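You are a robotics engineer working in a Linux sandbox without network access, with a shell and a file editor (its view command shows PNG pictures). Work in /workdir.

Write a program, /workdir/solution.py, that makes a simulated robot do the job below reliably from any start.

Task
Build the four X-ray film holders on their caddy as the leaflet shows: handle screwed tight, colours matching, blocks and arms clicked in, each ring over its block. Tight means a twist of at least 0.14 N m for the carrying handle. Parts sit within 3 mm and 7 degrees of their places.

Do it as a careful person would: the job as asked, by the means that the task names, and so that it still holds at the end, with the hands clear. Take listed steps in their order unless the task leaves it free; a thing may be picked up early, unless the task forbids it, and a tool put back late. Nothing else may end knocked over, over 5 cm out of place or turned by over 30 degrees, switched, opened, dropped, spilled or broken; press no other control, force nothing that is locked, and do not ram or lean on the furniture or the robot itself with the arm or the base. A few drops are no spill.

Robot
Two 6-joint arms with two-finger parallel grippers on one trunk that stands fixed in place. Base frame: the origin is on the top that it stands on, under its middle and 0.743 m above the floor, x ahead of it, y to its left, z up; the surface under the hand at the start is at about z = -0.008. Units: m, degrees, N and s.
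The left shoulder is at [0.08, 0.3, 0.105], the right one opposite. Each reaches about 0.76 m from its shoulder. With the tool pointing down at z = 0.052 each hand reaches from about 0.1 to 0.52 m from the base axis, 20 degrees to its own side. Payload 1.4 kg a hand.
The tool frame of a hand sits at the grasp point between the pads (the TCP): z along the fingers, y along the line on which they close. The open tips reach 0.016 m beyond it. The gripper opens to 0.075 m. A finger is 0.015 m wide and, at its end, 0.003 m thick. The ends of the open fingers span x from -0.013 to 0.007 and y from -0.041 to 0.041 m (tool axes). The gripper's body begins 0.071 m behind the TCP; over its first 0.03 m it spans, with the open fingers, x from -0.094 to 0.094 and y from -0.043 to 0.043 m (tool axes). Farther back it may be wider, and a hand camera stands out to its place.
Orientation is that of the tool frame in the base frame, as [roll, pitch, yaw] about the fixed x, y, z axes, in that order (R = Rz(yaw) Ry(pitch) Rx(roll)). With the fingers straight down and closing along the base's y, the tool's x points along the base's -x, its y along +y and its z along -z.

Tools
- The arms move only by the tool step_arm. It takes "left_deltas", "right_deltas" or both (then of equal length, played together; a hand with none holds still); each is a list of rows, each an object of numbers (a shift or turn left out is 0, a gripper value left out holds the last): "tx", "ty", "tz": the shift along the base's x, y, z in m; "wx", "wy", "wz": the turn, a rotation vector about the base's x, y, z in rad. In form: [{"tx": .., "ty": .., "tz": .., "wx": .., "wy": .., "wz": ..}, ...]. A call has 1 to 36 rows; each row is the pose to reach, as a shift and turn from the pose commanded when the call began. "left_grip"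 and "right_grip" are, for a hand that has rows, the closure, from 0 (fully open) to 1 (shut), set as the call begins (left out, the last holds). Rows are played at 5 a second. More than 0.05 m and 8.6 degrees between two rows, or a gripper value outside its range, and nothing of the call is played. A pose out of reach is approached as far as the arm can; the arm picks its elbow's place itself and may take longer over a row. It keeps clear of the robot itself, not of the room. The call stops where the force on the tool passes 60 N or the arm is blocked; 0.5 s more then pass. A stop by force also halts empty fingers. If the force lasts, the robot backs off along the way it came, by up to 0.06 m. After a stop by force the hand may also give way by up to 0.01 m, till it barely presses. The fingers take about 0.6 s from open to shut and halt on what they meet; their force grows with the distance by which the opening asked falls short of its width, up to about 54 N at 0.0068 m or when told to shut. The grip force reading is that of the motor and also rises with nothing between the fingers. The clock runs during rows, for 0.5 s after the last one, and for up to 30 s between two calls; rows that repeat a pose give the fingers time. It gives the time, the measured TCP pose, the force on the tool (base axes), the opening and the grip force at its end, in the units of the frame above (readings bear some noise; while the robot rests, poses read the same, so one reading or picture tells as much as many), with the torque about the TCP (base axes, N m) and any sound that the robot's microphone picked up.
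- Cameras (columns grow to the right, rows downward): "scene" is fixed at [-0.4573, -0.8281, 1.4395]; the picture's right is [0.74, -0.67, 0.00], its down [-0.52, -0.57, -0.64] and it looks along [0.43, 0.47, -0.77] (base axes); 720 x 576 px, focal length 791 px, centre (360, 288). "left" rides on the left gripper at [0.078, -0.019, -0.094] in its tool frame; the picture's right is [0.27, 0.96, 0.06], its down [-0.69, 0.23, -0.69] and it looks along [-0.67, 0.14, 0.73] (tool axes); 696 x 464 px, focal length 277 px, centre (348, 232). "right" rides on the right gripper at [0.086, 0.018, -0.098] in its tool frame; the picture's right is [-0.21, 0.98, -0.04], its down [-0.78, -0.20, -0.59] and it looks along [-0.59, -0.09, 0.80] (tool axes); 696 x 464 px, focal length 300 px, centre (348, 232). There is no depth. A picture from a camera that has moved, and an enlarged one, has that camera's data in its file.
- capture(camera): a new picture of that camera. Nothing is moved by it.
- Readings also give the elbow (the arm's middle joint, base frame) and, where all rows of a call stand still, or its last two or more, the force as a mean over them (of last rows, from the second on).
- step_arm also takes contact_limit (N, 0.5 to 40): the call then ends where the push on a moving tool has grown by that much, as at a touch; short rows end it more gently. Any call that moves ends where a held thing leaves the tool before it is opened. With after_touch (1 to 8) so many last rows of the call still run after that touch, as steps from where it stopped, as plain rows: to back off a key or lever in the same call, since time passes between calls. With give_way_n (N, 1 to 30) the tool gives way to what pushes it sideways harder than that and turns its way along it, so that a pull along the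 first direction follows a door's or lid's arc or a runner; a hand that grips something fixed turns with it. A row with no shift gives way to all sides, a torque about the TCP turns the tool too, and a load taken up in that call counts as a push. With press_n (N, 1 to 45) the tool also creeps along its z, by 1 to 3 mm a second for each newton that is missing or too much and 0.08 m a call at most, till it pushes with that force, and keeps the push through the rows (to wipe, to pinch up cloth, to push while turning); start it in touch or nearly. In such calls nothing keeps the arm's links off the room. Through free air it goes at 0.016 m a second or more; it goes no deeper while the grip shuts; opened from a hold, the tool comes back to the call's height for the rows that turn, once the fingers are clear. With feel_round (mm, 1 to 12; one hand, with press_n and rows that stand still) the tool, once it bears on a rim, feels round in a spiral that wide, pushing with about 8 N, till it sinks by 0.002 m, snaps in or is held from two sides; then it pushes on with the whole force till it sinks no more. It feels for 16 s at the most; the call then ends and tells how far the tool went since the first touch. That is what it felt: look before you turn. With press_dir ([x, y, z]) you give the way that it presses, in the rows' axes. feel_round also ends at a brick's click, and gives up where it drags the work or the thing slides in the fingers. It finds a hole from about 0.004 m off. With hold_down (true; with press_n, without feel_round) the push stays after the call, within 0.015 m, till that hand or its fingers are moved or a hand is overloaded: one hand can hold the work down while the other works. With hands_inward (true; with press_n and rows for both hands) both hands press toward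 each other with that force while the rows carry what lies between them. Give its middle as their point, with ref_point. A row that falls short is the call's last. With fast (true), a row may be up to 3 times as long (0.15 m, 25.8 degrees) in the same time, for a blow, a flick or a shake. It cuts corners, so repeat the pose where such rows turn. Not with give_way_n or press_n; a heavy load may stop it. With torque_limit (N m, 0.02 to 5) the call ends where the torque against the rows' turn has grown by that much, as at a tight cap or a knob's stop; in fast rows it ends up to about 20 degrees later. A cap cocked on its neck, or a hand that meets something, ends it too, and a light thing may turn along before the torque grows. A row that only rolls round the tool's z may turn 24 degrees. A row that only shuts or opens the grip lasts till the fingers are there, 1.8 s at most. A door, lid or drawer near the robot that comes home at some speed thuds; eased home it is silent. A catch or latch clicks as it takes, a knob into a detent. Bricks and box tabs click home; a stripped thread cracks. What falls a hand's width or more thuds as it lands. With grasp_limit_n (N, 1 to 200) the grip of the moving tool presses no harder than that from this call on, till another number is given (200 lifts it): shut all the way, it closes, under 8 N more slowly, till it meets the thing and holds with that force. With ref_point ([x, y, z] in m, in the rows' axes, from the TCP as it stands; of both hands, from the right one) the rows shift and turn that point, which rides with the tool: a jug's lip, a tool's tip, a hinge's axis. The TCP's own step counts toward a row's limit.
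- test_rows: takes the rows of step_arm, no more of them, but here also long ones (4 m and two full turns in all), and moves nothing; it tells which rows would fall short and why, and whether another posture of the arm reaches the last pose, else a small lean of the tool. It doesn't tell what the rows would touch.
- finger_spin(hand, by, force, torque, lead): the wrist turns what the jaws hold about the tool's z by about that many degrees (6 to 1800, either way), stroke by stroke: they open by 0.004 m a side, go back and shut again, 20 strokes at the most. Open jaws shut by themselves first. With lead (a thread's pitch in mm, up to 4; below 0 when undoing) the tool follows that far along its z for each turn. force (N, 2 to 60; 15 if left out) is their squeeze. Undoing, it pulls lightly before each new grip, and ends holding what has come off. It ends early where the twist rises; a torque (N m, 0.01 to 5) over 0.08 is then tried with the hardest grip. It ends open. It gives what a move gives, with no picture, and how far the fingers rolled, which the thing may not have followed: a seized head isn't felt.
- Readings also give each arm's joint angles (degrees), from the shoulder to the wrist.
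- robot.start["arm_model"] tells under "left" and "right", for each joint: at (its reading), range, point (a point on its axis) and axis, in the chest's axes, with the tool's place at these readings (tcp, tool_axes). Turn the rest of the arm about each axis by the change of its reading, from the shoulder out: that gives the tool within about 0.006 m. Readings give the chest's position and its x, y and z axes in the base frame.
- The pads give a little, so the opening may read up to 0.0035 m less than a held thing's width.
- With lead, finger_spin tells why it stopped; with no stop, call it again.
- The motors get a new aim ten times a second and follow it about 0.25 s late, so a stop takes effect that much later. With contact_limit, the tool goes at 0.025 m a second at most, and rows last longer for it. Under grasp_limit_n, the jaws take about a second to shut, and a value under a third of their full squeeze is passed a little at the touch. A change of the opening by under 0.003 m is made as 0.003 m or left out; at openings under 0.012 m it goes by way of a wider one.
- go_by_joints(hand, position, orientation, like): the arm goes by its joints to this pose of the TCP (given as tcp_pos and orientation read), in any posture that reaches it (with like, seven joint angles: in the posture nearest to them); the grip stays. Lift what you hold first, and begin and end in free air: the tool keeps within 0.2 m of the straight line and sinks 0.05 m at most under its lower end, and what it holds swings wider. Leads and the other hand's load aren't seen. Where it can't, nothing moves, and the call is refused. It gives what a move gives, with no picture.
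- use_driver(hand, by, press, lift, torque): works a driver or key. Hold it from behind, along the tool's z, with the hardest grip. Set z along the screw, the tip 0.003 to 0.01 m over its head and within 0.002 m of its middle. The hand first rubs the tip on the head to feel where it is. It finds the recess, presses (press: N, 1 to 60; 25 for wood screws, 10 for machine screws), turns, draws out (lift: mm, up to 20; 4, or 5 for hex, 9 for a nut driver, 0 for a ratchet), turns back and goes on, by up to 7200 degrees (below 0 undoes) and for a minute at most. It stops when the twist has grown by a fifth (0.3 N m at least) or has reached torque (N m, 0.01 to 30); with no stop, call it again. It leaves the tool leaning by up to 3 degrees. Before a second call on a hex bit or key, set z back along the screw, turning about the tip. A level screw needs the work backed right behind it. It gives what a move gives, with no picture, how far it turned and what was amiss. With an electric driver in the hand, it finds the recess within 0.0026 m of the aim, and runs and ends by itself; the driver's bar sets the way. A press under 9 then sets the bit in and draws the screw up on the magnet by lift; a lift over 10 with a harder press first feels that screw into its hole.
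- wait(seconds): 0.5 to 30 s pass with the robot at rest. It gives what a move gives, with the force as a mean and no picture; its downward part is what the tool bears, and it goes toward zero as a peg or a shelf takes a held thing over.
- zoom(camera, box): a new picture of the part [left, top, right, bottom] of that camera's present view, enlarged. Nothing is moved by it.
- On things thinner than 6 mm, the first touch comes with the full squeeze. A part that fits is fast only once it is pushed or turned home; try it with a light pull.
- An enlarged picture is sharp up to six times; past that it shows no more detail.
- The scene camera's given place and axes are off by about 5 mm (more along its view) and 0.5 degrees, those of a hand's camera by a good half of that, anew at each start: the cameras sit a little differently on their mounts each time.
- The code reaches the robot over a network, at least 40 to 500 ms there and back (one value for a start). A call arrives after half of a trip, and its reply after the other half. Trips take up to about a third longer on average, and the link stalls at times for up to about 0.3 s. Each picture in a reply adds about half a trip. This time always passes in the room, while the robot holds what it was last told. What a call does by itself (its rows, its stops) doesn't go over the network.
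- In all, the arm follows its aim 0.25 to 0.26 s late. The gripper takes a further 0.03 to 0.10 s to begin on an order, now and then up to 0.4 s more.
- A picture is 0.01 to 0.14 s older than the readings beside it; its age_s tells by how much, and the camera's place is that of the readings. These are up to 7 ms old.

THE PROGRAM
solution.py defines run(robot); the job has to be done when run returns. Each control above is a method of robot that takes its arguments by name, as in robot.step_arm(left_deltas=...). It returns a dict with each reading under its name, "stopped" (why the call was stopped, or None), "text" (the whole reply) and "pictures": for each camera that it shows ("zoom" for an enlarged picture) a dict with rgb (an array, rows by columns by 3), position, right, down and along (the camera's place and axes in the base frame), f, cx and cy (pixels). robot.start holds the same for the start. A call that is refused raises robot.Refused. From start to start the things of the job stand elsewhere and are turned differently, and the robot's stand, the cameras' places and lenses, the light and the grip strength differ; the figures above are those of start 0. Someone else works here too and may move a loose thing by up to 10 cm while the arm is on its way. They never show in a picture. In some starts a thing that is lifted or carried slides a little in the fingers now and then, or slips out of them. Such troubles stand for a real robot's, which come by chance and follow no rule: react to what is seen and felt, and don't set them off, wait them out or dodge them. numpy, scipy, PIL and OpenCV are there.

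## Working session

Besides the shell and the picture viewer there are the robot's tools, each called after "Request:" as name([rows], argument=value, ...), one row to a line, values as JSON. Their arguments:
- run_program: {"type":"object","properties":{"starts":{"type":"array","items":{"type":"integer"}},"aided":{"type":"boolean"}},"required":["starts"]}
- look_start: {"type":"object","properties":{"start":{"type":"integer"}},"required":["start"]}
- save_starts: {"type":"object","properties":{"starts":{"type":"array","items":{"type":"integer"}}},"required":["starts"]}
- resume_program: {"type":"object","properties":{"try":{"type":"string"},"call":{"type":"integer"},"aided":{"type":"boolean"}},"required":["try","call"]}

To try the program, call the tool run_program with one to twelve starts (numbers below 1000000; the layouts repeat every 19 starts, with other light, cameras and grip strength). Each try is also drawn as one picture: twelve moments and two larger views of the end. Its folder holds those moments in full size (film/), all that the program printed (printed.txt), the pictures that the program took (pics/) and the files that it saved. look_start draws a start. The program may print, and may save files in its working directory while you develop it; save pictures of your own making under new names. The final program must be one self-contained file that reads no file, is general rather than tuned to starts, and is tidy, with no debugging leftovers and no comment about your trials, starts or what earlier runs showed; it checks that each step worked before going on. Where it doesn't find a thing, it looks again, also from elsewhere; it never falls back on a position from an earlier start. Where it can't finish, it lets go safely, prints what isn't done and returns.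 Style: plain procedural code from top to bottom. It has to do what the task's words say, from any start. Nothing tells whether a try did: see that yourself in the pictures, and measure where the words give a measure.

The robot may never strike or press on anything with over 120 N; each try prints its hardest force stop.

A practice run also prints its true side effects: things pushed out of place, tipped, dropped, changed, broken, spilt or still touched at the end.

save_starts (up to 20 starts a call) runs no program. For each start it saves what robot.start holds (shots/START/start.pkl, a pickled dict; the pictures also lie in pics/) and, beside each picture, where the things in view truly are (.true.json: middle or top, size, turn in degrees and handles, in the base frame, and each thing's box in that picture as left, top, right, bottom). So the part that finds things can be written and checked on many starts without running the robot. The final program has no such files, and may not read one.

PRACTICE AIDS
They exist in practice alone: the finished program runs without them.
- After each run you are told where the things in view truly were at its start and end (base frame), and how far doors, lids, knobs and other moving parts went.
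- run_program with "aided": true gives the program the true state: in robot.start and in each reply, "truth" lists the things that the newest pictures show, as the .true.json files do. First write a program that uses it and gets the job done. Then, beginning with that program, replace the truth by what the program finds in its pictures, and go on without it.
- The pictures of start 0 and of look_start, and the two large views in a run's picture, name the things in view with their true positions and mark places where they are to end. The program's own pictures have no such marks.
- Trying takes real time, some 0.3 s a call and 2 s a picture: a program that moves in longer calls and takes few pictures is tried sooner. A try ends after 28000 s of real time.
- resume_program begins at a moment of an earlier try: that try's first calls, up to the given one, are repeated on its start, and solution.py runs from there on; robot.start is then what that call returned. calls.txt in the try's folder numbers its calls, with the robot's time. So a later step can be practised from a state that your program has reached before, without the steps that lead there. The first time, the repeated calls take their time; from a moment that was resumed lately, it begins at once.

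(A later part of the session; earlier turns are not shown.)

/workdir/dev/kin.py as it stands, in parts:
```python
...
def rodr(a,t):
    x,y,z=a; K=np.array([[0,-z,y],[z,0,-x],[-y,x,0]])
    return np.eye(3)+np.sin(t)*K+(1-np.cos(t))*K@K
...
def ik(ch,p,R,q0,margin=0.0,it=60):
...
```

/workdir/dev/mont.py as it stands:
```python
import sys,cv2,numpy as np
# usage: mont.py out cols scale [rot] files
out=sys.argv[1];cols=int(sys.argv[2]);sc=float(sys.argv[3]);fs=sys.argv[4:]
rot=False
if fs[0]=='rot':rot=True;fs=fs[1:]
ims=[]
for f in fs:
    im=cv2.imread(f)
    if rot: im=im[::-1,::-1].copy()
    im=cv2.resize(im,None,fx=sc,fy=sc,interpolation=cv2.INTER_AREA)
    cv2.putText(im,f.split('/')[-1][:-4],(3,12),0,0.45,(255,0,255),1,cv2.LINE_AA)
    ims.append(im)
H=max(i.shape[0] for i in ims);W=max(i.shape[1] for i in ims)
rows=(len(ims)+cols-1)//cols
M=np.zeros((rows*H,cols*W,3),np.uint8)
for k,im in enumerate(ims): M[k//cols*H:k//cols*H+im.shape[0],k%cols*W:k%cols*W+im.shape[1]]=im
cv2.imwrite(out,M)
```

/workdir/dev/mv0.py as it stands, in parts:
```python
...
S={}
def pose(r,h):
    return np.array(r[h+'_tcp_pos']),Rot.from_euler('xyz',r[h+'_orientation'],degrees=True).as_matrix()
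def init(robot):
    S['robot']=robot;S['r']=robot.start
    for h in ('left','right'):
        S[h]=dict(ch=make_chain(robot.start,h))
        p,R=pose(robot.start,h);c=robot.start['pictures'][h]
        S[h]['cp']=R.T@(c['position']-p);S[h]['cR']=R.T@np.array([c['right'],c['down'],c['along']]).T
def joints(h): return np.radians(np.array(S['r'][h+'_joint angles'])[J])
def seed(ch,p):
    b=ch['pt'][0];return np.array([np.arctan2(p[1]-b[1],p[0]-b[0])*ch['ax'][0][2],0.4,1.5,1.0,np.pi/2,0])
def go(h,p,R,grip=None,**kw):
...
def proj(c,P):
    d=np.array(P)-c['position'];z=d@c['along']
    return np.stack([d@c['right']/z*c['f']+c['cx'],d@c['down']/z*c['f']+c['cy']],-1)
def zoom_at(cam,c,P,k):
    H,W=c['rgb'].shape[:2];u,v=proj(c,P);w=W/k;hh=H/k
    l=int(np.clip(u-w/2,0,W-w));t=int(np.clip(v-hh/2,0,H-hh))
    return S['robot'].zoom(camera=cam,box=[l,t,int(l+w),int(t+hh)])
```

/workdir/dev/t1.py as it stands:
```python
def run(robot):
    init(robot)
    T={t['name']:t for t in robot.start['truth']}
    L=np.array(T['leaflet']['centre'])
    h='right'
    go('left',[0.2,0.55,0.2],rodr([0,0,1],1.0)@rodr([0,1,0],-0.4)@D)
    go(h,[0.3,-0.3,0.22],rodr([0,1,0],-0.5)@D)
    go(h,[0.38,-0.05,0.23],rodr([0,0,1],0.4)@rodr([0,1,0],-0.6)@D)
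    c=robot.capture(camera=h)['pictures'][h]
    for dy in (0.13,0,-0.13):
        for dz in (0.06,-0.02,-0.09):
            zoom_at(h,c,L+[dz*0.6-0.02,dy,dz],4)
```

View /tmp/m.png

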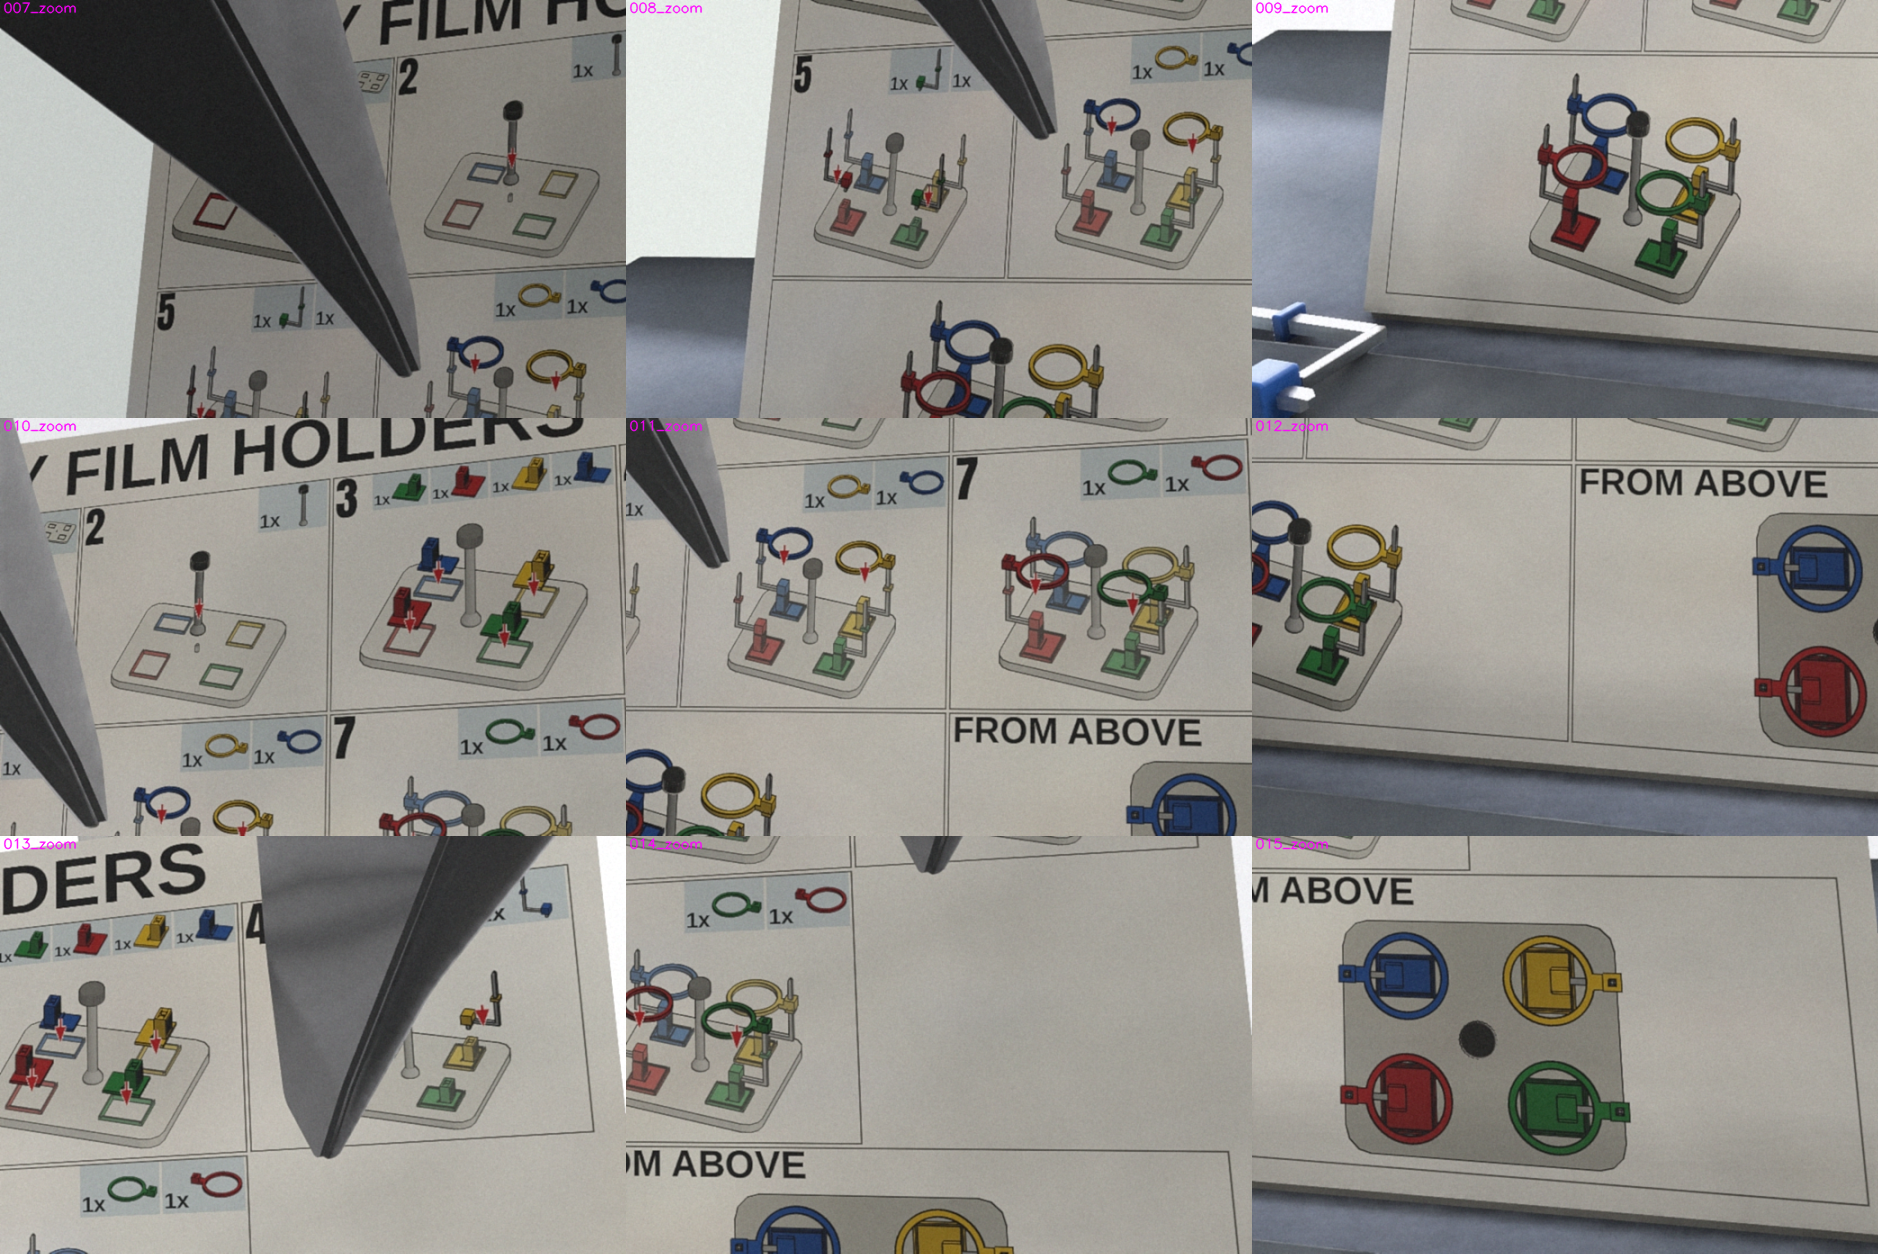

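```bash
cd /workdir/dev; python3 - <<'EOF'
import cv2,numpy as np,pickle,os
ims=[]
for i in range(19):
    f=f'../shots/{i}/start.pkl'
    if not os.path.exists(f): continue
    s=pickle.load(open(f,'rb'));c=s['pictures']['scene']
    im=c['rgb'][:,:,::-1].copy()
    print(i,c['position'],c['along'],c['f'],im.shape,s['left_tcp_pos'],s['right_tcp_pos'],[ (s['pictures'][h]['f'],s['pictures'][h]['rgb'].shape[:2]) for h in('left','right')])
    im=cv2.resize(im,(480,384),interpolation=cv2.INTER_AREA)[40:340,60:440].copy();cv2.putText(im,str(i),(5,20),0,0.7,(255,0,255),2);ims.append(im)
while len(ims)%5: ims.append(ims[0]*0)
cv2.imwrite('/tmp/m.png',np.vstack([np.hstack(ims[k:k+5]) for k in range(0,len(ims),5)]))
from scipy.spatial.transform import Rotation as Rot
np.set_printoptions(precision=3,suppress=True,linewidth=200)
for i in range(19):
    f=f'../shots/{i}/start.pkl'
    if not os.path.exists(f): continue
    s=pickle.load(open(f,'rb'))
    o=[]
    for h in('left','right'):
        c=s['pictures'][h];R=Rot.from_euler('xyz',s[h+'_orientation'],degrees=True).as_matrix()
        o+=[R.T@(c['position']-s[h+'_tcp_pos']),R.T@c['along'],R.T@c['right']]
    print(i,*o)
EOF
```

```text
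0 [-0.4573 -0.8281  1.4395] [ 0.4292  0.4741 -0.7688] 791.3 (576, 720, 3) [0.3911, 0.2955, 0.1218] [0.3965, -0.2955, 0.1244] [(276.9, (464, 696)), (300.5, (464, 696))]
1 [-0.4211  0.8146  0.978 ] [ 0.546  -0.548  -0.6338] 791.3 (576, 720, 3) [0.3956, 0.2951, 0.1214] [0.3945, -0.2957, 0.125] [(245.5, (464, 696)), (290.8, (464, 696))]
2 [-0.5487 -1.5588  1.4399] [ 0.3568  0.7218 -0.5931] 791.3 (576, 720, 3) [0.3036, 0.2964, 0.1319] [0.3918, -0.2954, 0.1258] [(274.3, (464, 696)), (277.7, (464, 696))]
3 [-0.2957 -0.8251  0.3719] [ 0.5884  0.7498 -0.3025] 791.3 (576, 720, 3) [0.3958, 0.2952, 0.1209] [0.3963, -0.2955, 0.1238] [(254.6, (464, 696)), (303.4, (464, 696))]
4 [-0.0741  0.3218  1.3795] [ 0.2042 -0.1681 -0.9644] 791.3 (576, 720, 3) [0.3972, 0.2953, 0.121] [0.3962, -0.2959, 0.1239] [(262.4, (464, 696)), (268.0, (464, 696))]
6 [ 0.0056 -0.6117  0.8455] [ 0.2523  0.583  -0.7723] 648.5 (576, 720, 3) [0.3974, 0.295, 0.1137] [0.3965, -0.2953, 0.1237] [(256.2, (464, 696)), (268.1, (464, 696))]
7 [-0.3459  0.9701  1.4621] [ 0.3808 -0.5056 -0.7741] 791.3 (576, 720, 3) [0.3953, 0.2949, 0.1206] [0.3964, -0.2955, 0.1239] [(247.2, (464, 696)), (259.9, (464, 696))]
8 [-0.2412 -0.7881  0.9957] [ 0.3468  0.6408 -0.6849] 791.3 (576, 720, 3) [0.3968, 0.2949, 0.1245] [0.3978, -0.2955, 0.1239] [(254.1, (464, 696)), (260.4, (464, 696))]
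9 [-0.1914 -0.41    0.9621] [ 0.3997  0.2652 -0.8775] 632.3 (576, 720, 3) [0.3959, 0.2949, 0.1214] [0.397, -0.2951, 0.124] [(289.4, (464, 696)), (271.8, (464, 696))]
10 [ 0.0427 -0.1437  1.0509] [ 0.1909  0.202  -0.9606] 495.2 (576, 720, 3) [0.3965, 0.2953, 0.1214] [0.3971, -0.2957, 0.1241] [(256.6, (464, 696)), (285.1, (464, 696))]
11 [-0.2783  0.7744  1.0764] [ 0.369  -0.5523 -0.7475] 791.3 (576, 720, 3) [0.3974, 0.2952, 0.125] [0.3975, -0.2955, 0.1238] [(285.9, (464, 696)), (300.8, (464, 696))]
12 [-0.3879  0.9874  1.4132] [ 0.3562 -0.5755 -0.7361] 791.3 (576, 720, 3) [0.3971, 0.2957, 0.1249] [0.3979, -0.295, 0.1235] [(310.7, (464, 696)), (307.4, (464, 696))]
13 [-0.5079  1.0254  1.2472] [ 0.4342 -0.6093 -0.6634] 791.3 (576, 720, 3) [0.3934, 0.2956, 0.1214] [0.3974, -0.2951, 0.1241] [(308.7, (464, 696)), (270.2, (464, 696))]
14 [-0.1731  0.9     0.5046] [ 0.4704 -0.776  -0.4203] 722.1 (576, 720, 3) [0.3975, 0.295, 0.1223] [0.397, -0.2948, 0.1237] [(285.1, (464, 696)), (246.1, (464, 696))]
15 [-0.3964 -0.839   0.9352] [ 0.4616  0.6363 -0.6181] 791.3 (576, 720, 3) [0.3967, 0.2955, 0.1272] [0.3962, -0.2955, 0.1244] [(285.5, (464, 696)), (260.1, (464, 696))]
16 [-0.4259 -0.7141  0.5707] [ 0.622   0.603  -0.4995] 659.2 (576, 720, 3) [0.3958, 0.295, 0.1223] [0.3923, -0.2954, 0.126] [(249.9, (464, 696)), (298.2, (464, 696))]
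17 [-0.3438 -1.0792  1.2172] [ 0.3532  0.687  -0.635 ] 791.3 (576, 720, 3) [0.3963, 0.2953, 0.1273] [0.3976, -0.295, 0.1243] [(258.5, (464, 696)), (270.2, (464, 696))]
18 [-0.7637 -1.0008  1.0315] [ 0.6318  0.5703 -0.525 ] 791.3 (576, 720, 3) [0.3981, 0.2954, 0.121] [0.3956, -0.2953, 0.1242] [(284.5, (464, 696)), (262.6, (464, 696))]
0 [ 0.078 -0.02  -0.094] [-0.672  0.142  0.727] [0.266 0.962 0.058] [ 0.085  0.017 -0.098] [-0.588 -0.093  0.804] [-0.213  0.976 -0.043]
1 [ 0.085 -0.012 -0.1  ] [-0.596  0.148  0.79 ] [ 0.149  0.986 -0.072] [ 0.076  0.012 -0.096] [-0.701 -0.164  0.694] [-0.165  0.984  0.066]
2 [ 0.084 -0.023 -0.098] [-0.62   0.105  0.777] [ 0.131  0.991 -0.029] [ 0.076  0.017 -0.098] [-0.667 -0.099  0.739] [-0.136  0.991  0.01 ]
3 [ 0.085 -0.014 -0.097] [-0.627  0.192  0.755] [ 0.238  0.97  -0.049] [ 0.074  0.016 -0.095] [-0.649 -0.114  0.752] [-0.134  0.991  0.034]
4 [ 0.083 -0.017 -0.096] [-0.709  0.117  0.695] [ 0.144  0.989 -0.019] [ 0.075  0.018 -0.095] [-0.674 -0.093  0.733] [-0.15   0.989 -0.012]
6 [ 0.083 -0.013 -0.098] [-0.633  0.195  0.75 ] [ 0.188  0.978 -0.096] [ 0.077  0.014 -0.099] [-0.577 -0.13   0.806] [-0.146  0.988  0.055]
7 [ 0.077 -0.013 -0.095] [-0.678  0.117  0.726] [ 0.14   0.99  -0.028] [ 0.081  0.009 -0.095] [-0.652 -0.175  0.738] [-0.299  0.954 -0.038]
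8 [ 0.079 -0.015 -0.097] [-0.609  0.062  0.791] [0.215 0.972 0.089] [ 0.077  0.015 -0.094] [-0.61  -0.145  0.779] [-0.283  0.958 -0.043]
9 [ 0.083 -0.012 -0.094] [-0.594  0.104  0.798] [0.259 0.964 0.066] [ 0.077  0.012 -0.097] [-0.673 -0.18   0.718] [-0.179  0.981  0.077]
10 [ 0.078 -0.019 -0.096] [-0.649  0.197  0.734] [0.295 0.956 0.005] [ 0.08   0.012 -0.1  ] [-0.678 -0.122  0.725] [-0.123  0.991  0.051]
11 [ 0.084 -0.015 -0.095] [-0.59   0.157  0.792] [0.272 0.962 0.012] [ 0.083  0.019 -0.098] [-0.664 -0.119  0.738] [-0.172  0.985  0.004]
12 [ 0.083 -0.012 -0.1  ] [-0.655  0.137  0.743] [ 0.202  0.979 -0.002] [ 0.078  0.017 -0.098] [-0.705 -0.09   0.704] [-0.195  0.978 -0.07 ]
13 [ 0.087 -0.014 -0.097] [-0.621  0.116  0.775] [0.201 0.979 0.015] [ 0.084  0.016 -0.097] [-0.692 -0.08   0.717] [-0.224  0.969 -0.108]
14 [ 0.083 -0.016 -0.098] [-0.645  0.187  0.741] [0.302 0.953 0.022] [ 0.079  0.021 -0.099] [-0.58  -0.178  0.795] [-0.312  0.95  -0.015]
15 [ 0.077 -0.011 -0.096] [-0.646  0.096  0.757] [0.187 0.982 0.035] [ 0.081  0.011 -0.1  ] [-0.683 -0.096  0.724] [-0.161  0.987 -0.021]
16 [ 0.077 -0.022 -0.095] [-0.656  0.145  0.741] [ 0.205  0.979 -0.009] [ 0.08   0.018 -0.095] [-0.698 -0.171  0.696] [-0.228  0.974  0.011]
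17 [ 0.084 -0.017 -0.1  ] [-0.687  0.189  0.702] [ 0.243  0.97  -0.023] [ 0.085  0.012 -0.096] [-0.583 -0.106  0.805] [-0.168  0.986  0.008]
18 [ 0.08  -0.013 -0.095] [-0.595  0.167  0.786] [0.284 0.959 0.011] [ 0.075  0.016 -0.097] [-0.606 -0.117  0.787] [-0.264  0.963 -0.061]
```

View /tmp/m.png

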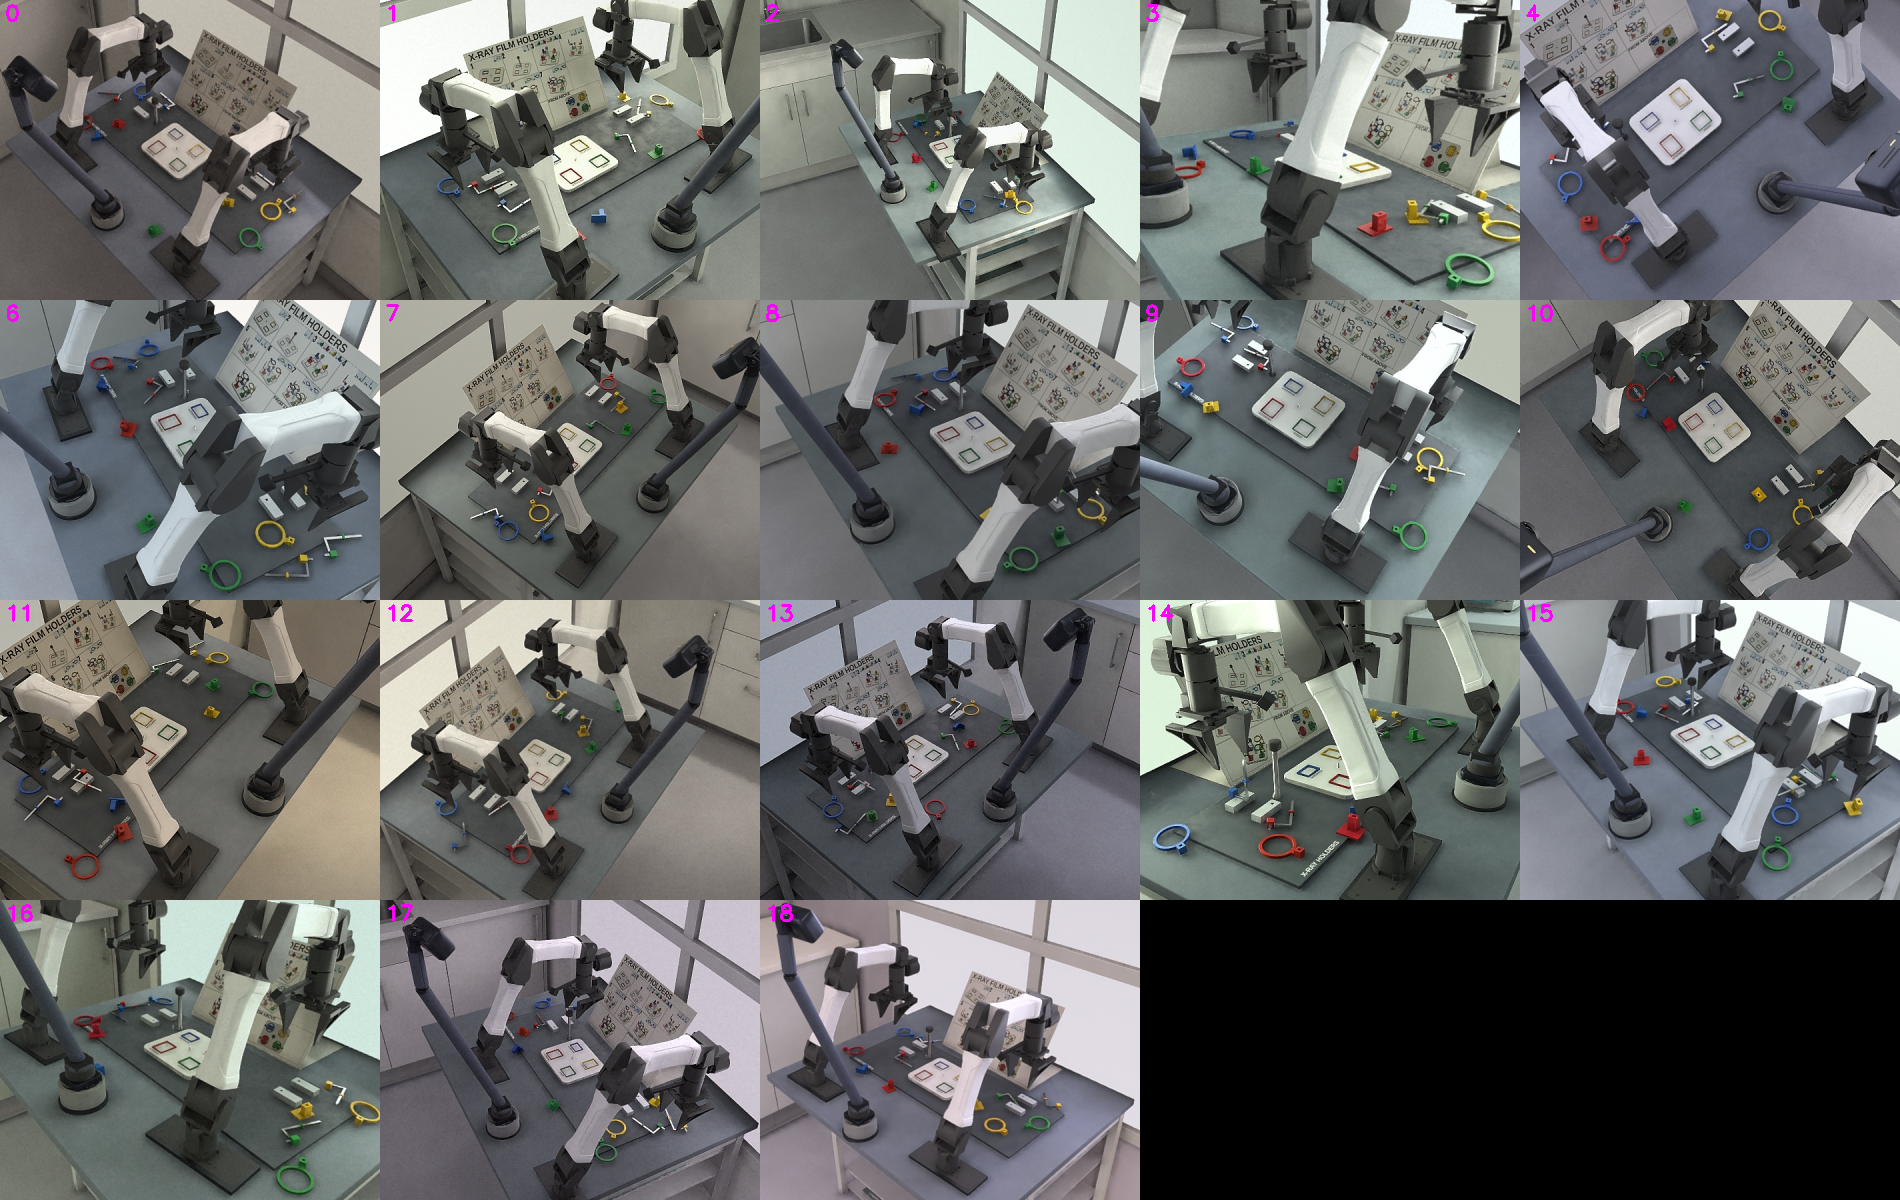

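```bash
cd /workdir/dev; cat > t1.py <<'EOF'
import cv2,pickle
def find(c,P,col):
    hsv=cv2.cvtColor(c['rgb'],cv2.COLOR_RGB2HSV).astype(int)
    h0={'red':0,'yellow':24,'green':70,'blue':110}[col]
    m=((np.abs((hsv[...,0]-h0+90)%180-90)<12)&(hsv[...,1]>110)&(hsv[...,2]>50)).astype(np.uint8)
    n,l,st,ce=cv2.connectedComponentsWithStats(m)
    uv=proj(c,P)
    k=[i for i in range(1,n) if st[i,4]>150]
    if not k: return uv
    i=min(k,key=lambda i:np.linalg.norm(ce[i]-uv))
    return np.array([st[i,0]+st[i,2]/2,st[i,1]+st[i,3]/2])
def zoom_uv(cam,uv,k):
    H,W=464,696;u,v=uv;w=W/k;hh=H/k
    l=int(np.clip(u-w/2,0,W-w));t=int(np.clip(v-hh/2,0,H-hh))
    return S['robot'].zoom(camera=cam,box=[l,t,int(l+w),int(t+hh)])
def run(robot):
    init(robot)
    T={t['name']:t for t in robot.start['truth']}
    for h,n,k,yaws in (('right','yellow bite block',4,(-1.5,0,1.5)),('right','yellow aiming ring',2.5,(-1.5,1.5)),('left','red aiming arm',2,(-1.4,0,1.4)),('left','red bite block',4,(-1.5,0)),('left','blue bite block',4,(-1.7,1.7))):
        P=np.array(T[n]['centre'])
        for y in yaws:
            go(h,P+[0,0,0.045]+rodr([0,0,1],y)@[0.045,0,0],rodr([0,0,1],y)@D)
            c=robot.capture(camera=h)['pictures'][h]
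            uv=find(c,P,n.split()[0])
            zoom_uv(h,uv if 'arm' not in n else (uv+2*proj(c,P))/3,k)
            if 'arm' in n: zoom_uv(h,uv,5)
        go(h,P+[0,0,0.11],D)
EOF
cat kin.py mv0.py t1.py > ../solution.py
```

```text
(no output)
```

Request:
run_program(starts=[0], aided=true)

```text
start 0: the program ran to its end; ended at 101 s after 44 calls; force stops 0; side effects: none; picture: runs/005_start0/film.png
truly, at the start (base frame, m): blue aiming ring middle [0.439, 0.355, 0.007], turned -138.0 degrees; yellow aiming ring middle [0.406, -0.342, 0.007], turned 7.0 degrees; red aiming ring middle [0.178, 0.389, 0.004], turned 93.0 degrees; green aiming ring middle [0.274, -0.374, 0.006], turned -88.0 degrees; carrying handle middle [0.375, 0.196, 0.064], turned 35.0 degrees; blue bite block middle [0.172, 0.293, 0.007], turned 154.0 degrees; blue aiming arm middle [0.472, 0.261, 0.004], turned 175.0 degrees; yellow bite block middle [0.319, -0.224, 0.015], turned -146.0 degrees; yellow aiming arm middle [0.487, -0.374, 0.004], turned 83.0 degrees; red bite block middle [0.27, 0.284, 0.015], turned 26.0 degrees; red aiming arm middle [0.331, 0.423, 0.003], turned -143.0 degrees; green bite block middle [0.075, -0.144, 0.008], turned 168.0 degrees; green aiming arm middle [0.498, -0.241, 0.004], turned -176.0 degrees; holder caddy middle [0.341, 0.046, 0.013], turned -89.0 degrees; film holder work board middle [0.341, 0.019, 0.003], turned -89.0 degrees; leaflet middle [0.605, 0.036, 0.125], turned -88.0 degrees
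truly, at the end (base frame, m): blue aiming ring middle [0.439, 0.355, 0.007], turned -138.0 degrees; yellow aiming ring middle [0.406, -0.342, 0.007], turned 7.0 degrees; red aiming ring middle [0.178, 0.389, 0.004], turned 93.0 degrees; green aiming ring middle [0.274, -0.374, 0.006], turned -88.0 degrees; carrying handle middle [0.321, 0.148, 0.02], turned 140.0 degrees; blue bite block middle [0.138, 0.242, 0.004], turned 151.0 degrees; blue aiming arm middle [0.472, 0.261, 0.004], turned 175.0 degrees; yellow bite block middle [0.319, -0.224, 0.015], turned -146.0 degrees; yellow aiming arm middle [0.487, -0.374, 0.004], turned 83.0 degrees; red bite block middle [0.27, 0.284, 0.015], turned 26.0 degrees; red aiming arm middle [0.331, 0.423, 0.003], turned -143.0 degrees; green bite block middle [0.075, -0.144, 0.008], turned 168.0 degrees; green aiming arm middle [0.498, -0.241, 0.004], turned -176.0 degrees; holder caddy middle [0.341, 0.046, 0.013], turned -89.0 degrees; film holder work board middle [0.341, 0.019, 0.003], turned -89.0 degrees; leaflet middle [0.605, 0.036, 0.125], turned -88.0 degrees
go right [ 0.322 -0.269  0.06 ] err mm [ 0.5  2.  -0.3] [0.1 0.5 0.3] None [3.5, 0.0, 0.6]
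go right [ 0.364 -0.224  0.06 ] err mm [-1.8 -3.8  1.3] [ 0.8 -0.3 -1. ] None [-3.3, -1.4, -0.4]
go right [ 0.322 -0.179  0.06 ] err mm [ 1.6  2.  -2.8] [-0.2  0.3 -0. ] None [3.2, 1.7, 0.6]
go right [ 0.319 -0.224  0.125] err mm [-1.4  0.7 -1.8] [-0.7  1.   1.2] None [-1.5, 0.7, -1.6]
go right [ 0.409 -0.387  0.052] err mm [-0.7  0.6  5.7] [-1.2 -0.5  0. ] None [-0.9, 0.5, 0.0]
go right [ 0.409 -0.297  0.052] err mm [ 2.3 -2.3 -4.8] [-0.3  0.2 -1.2] None [3.7, 0.2, -0.1]
go right [ 0.406 -0.342  0.117] err mm [-1.5  3.   4.4] [-0.4 -0.5  1.6] None [-5.1, 1.0, -1.3]
go left [0.339 0.379 0.048] err mm [ 0.3 -1.8 -1. ] [-0.2  0.8  0.4] None [3.0, -0.5, 0.6]
go left [0.376 0.423 0.048] err mm [-0.3  0.3  2.1] [ 0.8 -0.2 -1.3] None [-4.6, -1.2, -1.4]
go left [0.339 0.467 0.048] err mm [-0.8  1.2 -3.1] [-0.3  0.8  0.1] None [2.6, 2.4, 0.0]
go left [0.331 0.423 0.113] err mm [-0.5  0.3 -4.1] [-0.9  1.   1.6] None [-0.5, 0.9, -1.7]
go left [0.273 0.239 0.06 ] err mm [1.1 1.5 6.3] [-1.   0.3 -0.3] None [3.1, -0.5, 1.1]
go left [0.315 0.284 0.06 ] err mm [-4.1 -3.7  0.1] [ 0.1  0.5 -1.5] None [-4.1, -0.6, -1.5]
go left [0.27  0.284 0.125] err mm [ 3.  -0.3 -4.1] [0.2 0.3 0.2] None [-0.2, 0.0, -1.8]
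go left [0.166 0.248 0.052] err mm [ 6.4  1.9 14. ] [-0.6 -0.2  8.9] None [0.9, 0.3, 1.6]
go left [0.166 0.338 0.052] err mm [  0.7 -66.6  10.9] [   0.2   -0.7 -157.8] None [1.5, -2.0, 1.5]
go left [0.172 0.293 0.117] err mm [ -5.1 -22.  -54.1] [ -0.3  -0.5 -60.4] None [0.6, -1.6, 1.1]
```

```bash
cd /workdir/dev; ls ../runs/005*/pics/*zoom.png | wc -l; python3 mont.py /tmp/m.png 3 0.9 rot $(ls ../runs/005*/pics/*zoom.png | head -9);  python3 mont.py /tmp/m2.png 3 0.9 rot $(ls ../runs/005*/pics/*zoom.png | tail -n +10)
```

```text
15
```

View /tmp/m.png

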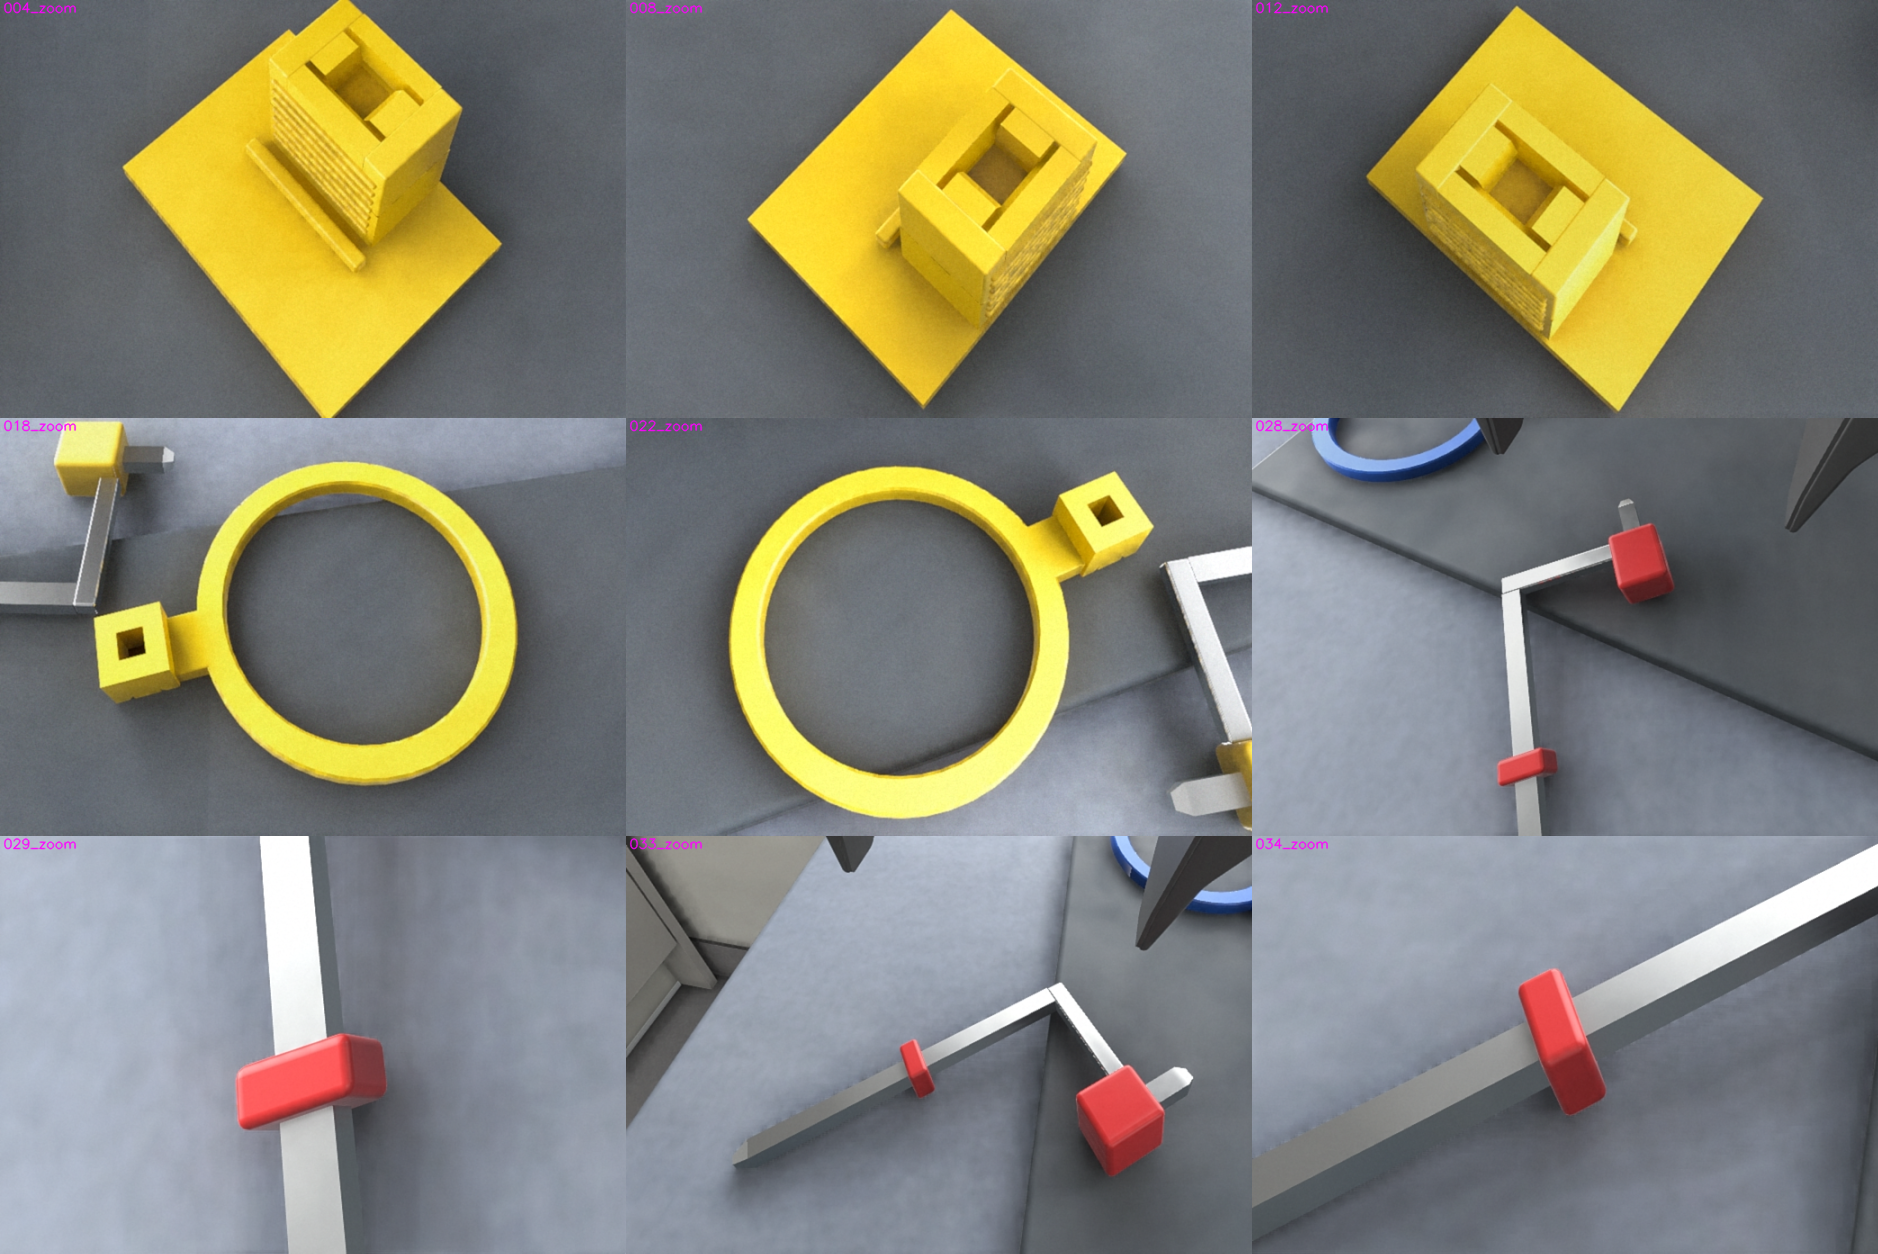

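View /tmp/m2.png

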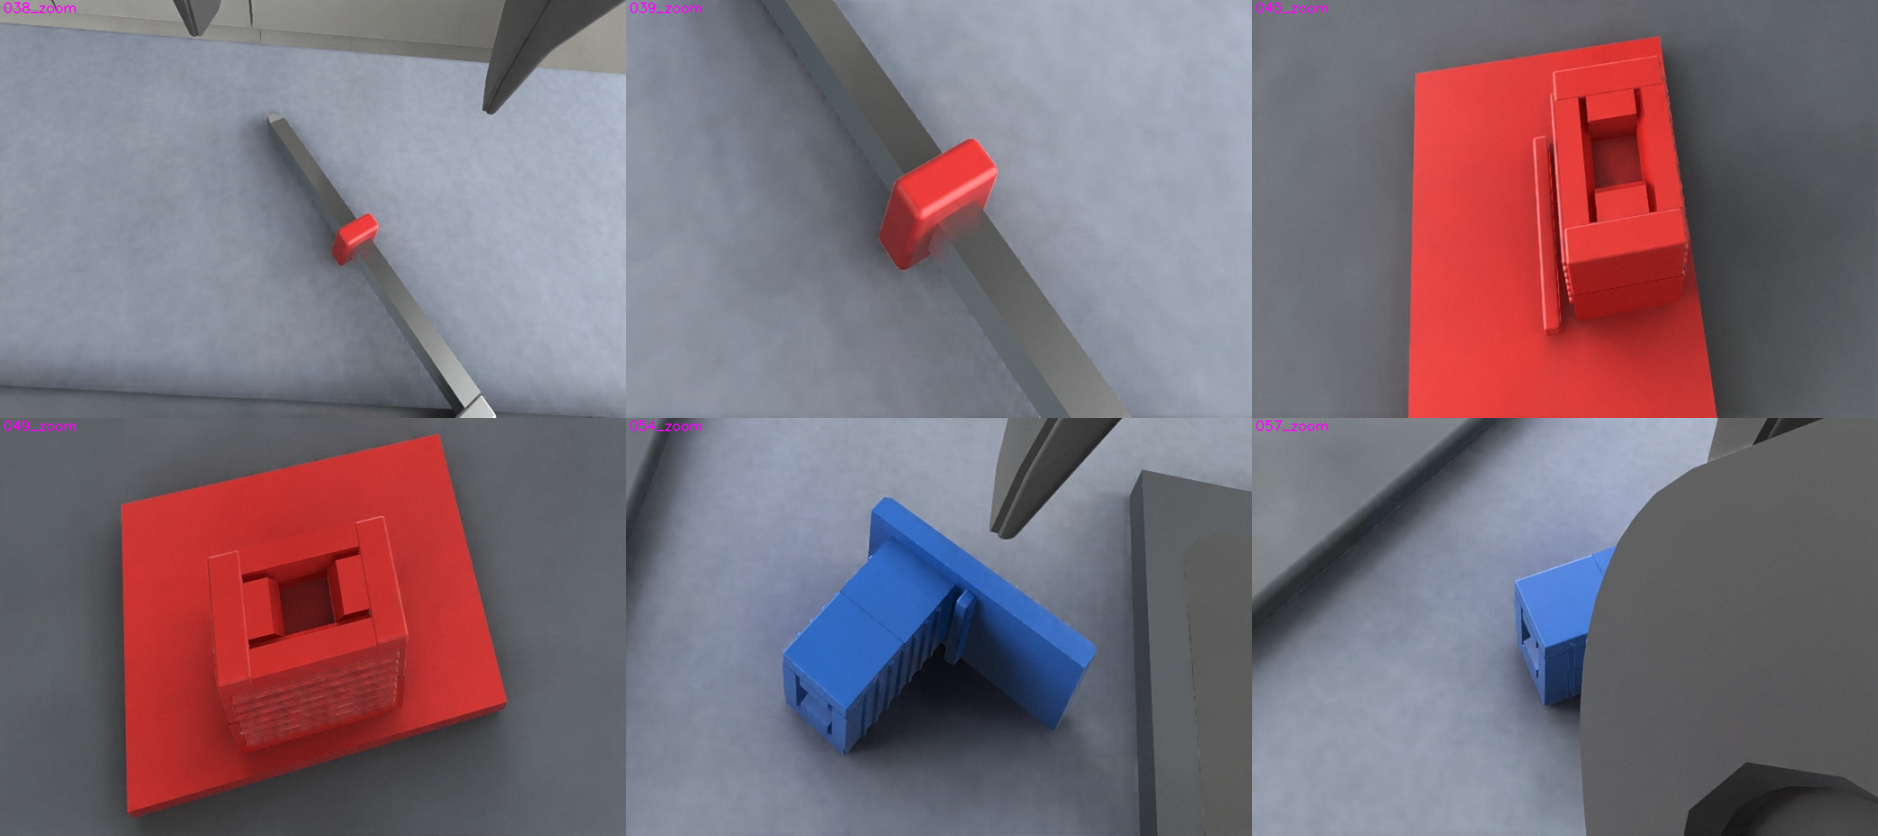

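```bash
cd /workdir/dev; cat > t2.py <<'EOF'
import cv2,pickle
LOG=[]
def rec(tag,r):
    for k,c in r['pictures'].items(): LOG.append(dict(tag=tag,pic=c,r={a:b for a,b in S['r'].items() if a!='pictures'}))
def run(robot):
    init(robot)
    T={t['name']:t for t in robot.start['truth']}
    sc=robot.start['pictures']['scene']
    h='left'
    P=np.array([0.27,0.5,0.16])
    v=sc['position']-(P+[0,0,0.08]);v/=np.linalg.norm(v)
    up=np.array([0,0,1.]);up-=v*(up@v);up/=np.linalg.norm(up);s=np.cross(v,up)
    go('right',[0.2,-0.55,0.2],rodr([0,0,1],-1.0)@rodr([0,1,0],-0.4)@D)
    go(h,[0.36,0.36,0.15],D)
    go(h,P,rodr([0,0,1],0.7)@D)
    for name,x in (('xv',v),('xs',s),('x-s',-s),('x-v',-v)):
        R=np.array([x,np.cross(-up,x),-up]).T
        ch=S[h]['ch'];q,e=ik(ch,P,R,seed(ch,P))
        print(name,e,np.degrees(q))
        if e>1e-3: continue
        for g in (0,1):
            go(h,P,R,grip=g);S['r']=robot.wait(seconds=1)
            rec(name+str(g),zoom_at('scene',sc,P+up*0.09,1.7))
    go(h,[0.0,0.55,0.2],rodr([0,0,1],1.8)@rodr([0,1,0],-0.4)@D)
    pickle.dump(LOG,open('log.pkl','wb'))
EOF
cat kin.py mv0.py t2.py > ../solution.py
```

```text
(no output)
```

Request:
run_program(starts=[14], aided=true)

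```text
start 14: the program ran to its end; ended at 33 s after 11 calls; force stops 0; side effects: none; picture: runs/006_start14/film.png
truly, at the start (base frame, m): blue aiming ring middle [0.425, 0.431, 0.006], turned 158.0 degrees; yellow aiming ring middle [0.443, -0.314, 0.007], turned -93.0 degrees; red aiming ring middle [0.242, 0.356, 0.009], turned 179.0 degrees; green aiming ring middle [0.192, -0.341, 0.009], turned 179.0 degrees; carrying handle middle [0.354, 0.217, 0.066], turned 68.0 degrees; blue bite block middle [0.179, 0.192, 0.014], turned 33.0 degrees; blue aiming arm middle [0.4, 0.277, 0.056], turned -2.0 degrees; yellow bite block middle [0.371, -0.282, 0.018], turned 89.0 degrees; yellow aiming arm middle [0.314, -0.291, 0.01], turned 171.0 degrees; red bite block middle [0.163, 0.253, 0.018], turned 90.0 degrees; red aiming arm middle [0.301, 0.275, 0.01], turned 31.0 degrees; green bite block middle [0.216, -0.204, 0.018], turned 54.0 degrees; green aiming arm middle [0.287, -0.212, 0.01], turned -27.0 degrees; holder caddy middle [0.298, 0.06, 0.015], turned -92.0 degrees; film holder work board middle [0.297, 0.033, 0.006], turned -92.0 degrees; leaflet middle [0.557, 0.016, 0.128], turned -92.0 degrees
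truly, at the end (base frame, m): blue aiming ring middle [0.425, 0.431, 0.006], turned 158.0 degrees; red aiming ring middle [0.242, 0.356, 0.009], turned 179.0 degrees; green aiming ring middle [0.192, -0.341, 0.009], turned 179.0 degrees; carrying handle middle [0.354, 0.217, 0.066], turned 68.0 degrees; blue bite block middle [0.179, 0.192, 0.014], turned 33.0 degrees; blue aiming arm middle [0.4, 0.277, 0.056], turned -2.0 degrees; red bite block middle [0.163, 0.253, 0.018], turned 90.0 degrees; red aiming arm middle [0.301, 0.275, 0.01], turned 31.0 degrees; green bite block middle [0.216, -0.204, 0.018], turned 54.0 degrees
go right [ 0.2  -0.55  0.2 ] err mm [ 0.8 -0.5 -1.5] [0.3 0.4 0.1] None [1.3, -2.9, 4.1]
go left [0.36 0.36 0.15] err mm [ 4.5 -0.7 -2.9] [-0.3 -0.2  0.3] None [3.6, 0.2, 1.2]
go left [0.27 0.5  0.16] err mm [-2.2  2.5 -0.2] [ 0.2  0.1 -0.7] None [2.6, 1.4, 1.3]
xv 1.2494735346777995e-07 [-23.81566312  12.65309208  90.07230674  87.53538408 111.71236654
 -63.91101307]
go left [0.27 0.5  0.16] err mm [-1.7 -0.8  0.4] [ 0.1 -0.4  1. ] None [2.4, 1.9, 1.2]
go left [0.27 0.5  0.16] err mm [-0.9 -0.3  0.4] [-0.1 -0.1  0.2] None [1.3, 1.3, 1.4]
xs 0.13910973681582503 [ -26.53338732   -1.27427796  101.72475005   88.          111.93862388
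 -118.        ]
x-s 0.008843832557717505 [-32.93890177  18.32097696  78.57645819  88.         113.04869264
  16.32714335]
x-v 0.004265875559042173 [-38.32116468   6.35651729  89.09587501  88.         113.55400047
 100.49258358]
go left [0.   0.55 0.2 ] err mm [-0.4 -0.6  3. ] [-1.4  0.6 -1.2] None [0.6, 2.7, 1.3]
```

```bash
cd /workdir/dev; ls ../runs/006*/ ../runs/006*/pics/*zoom.png; cat > /tmp/g.py <<'EOF'
import pickle,cv2,glob,sys
sys.path.insert(0,'/workdir/dev')
exec(open('kin.py').read());exec(open('mv0.py').read())
L=pickle.load(open(glob.glob('../runs/006*/log.pkl')[0],'rb'))
ims=[]
for e in L:
    c=e['pic'];im=c['rgb'][:,:,::-1].copy();im=(255*(im/255.)**0.7).astype(np.uint8);p,R=pose(e['r'],'left')
    a=0 if 's' in e['tag'] else 1
    ov=im.copy()
    for u in np.arange(-0.14,0.141,0.02):
        A,B=proj(c,[p+R[:,a]*u+R[:,2]*0.02,p+R[:,a]*u-R[:,2]*0.22]).astype(int);cv2.line(ov,A,B,(0,0,255) if abs(u)<1e-6 else (0,255,255),1)
    for z in np.arange(-0.22,0.021,0.02):
        A,B=proj(c,[p-R[:,a]*.14+R[:,2]*z,p+R[:,a]*.14+R[:,2]*z]).astype(int);cv2.line(ov,A,B,(0,0,255) if abs(z)<1e-6 else (0,255,255),1)
    im=cv2.addWeighted(im,0.6,ov,0.4,0);cv2.putText(im,e['tag'],(5,20),0,0.7,(255,0,255),2);ims.append(im)
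while len(ims)%2: ims.append(ims[0]*0)
cv2.imwrite('/tmp/m.png',np.vstack([np.hstack(ims[k:k+2]) for k in range(0,len(ims),2)]))
EOF
python3 /tmp/g.py
```

```text
../runs/006_start14/pics/009_zoom.png
../runs/006_start14/pics/013_zoom.png

../runs/006_start14/:
calls.txt
film
film.png
log.pkl
pics
printed.txt
solution.py
```

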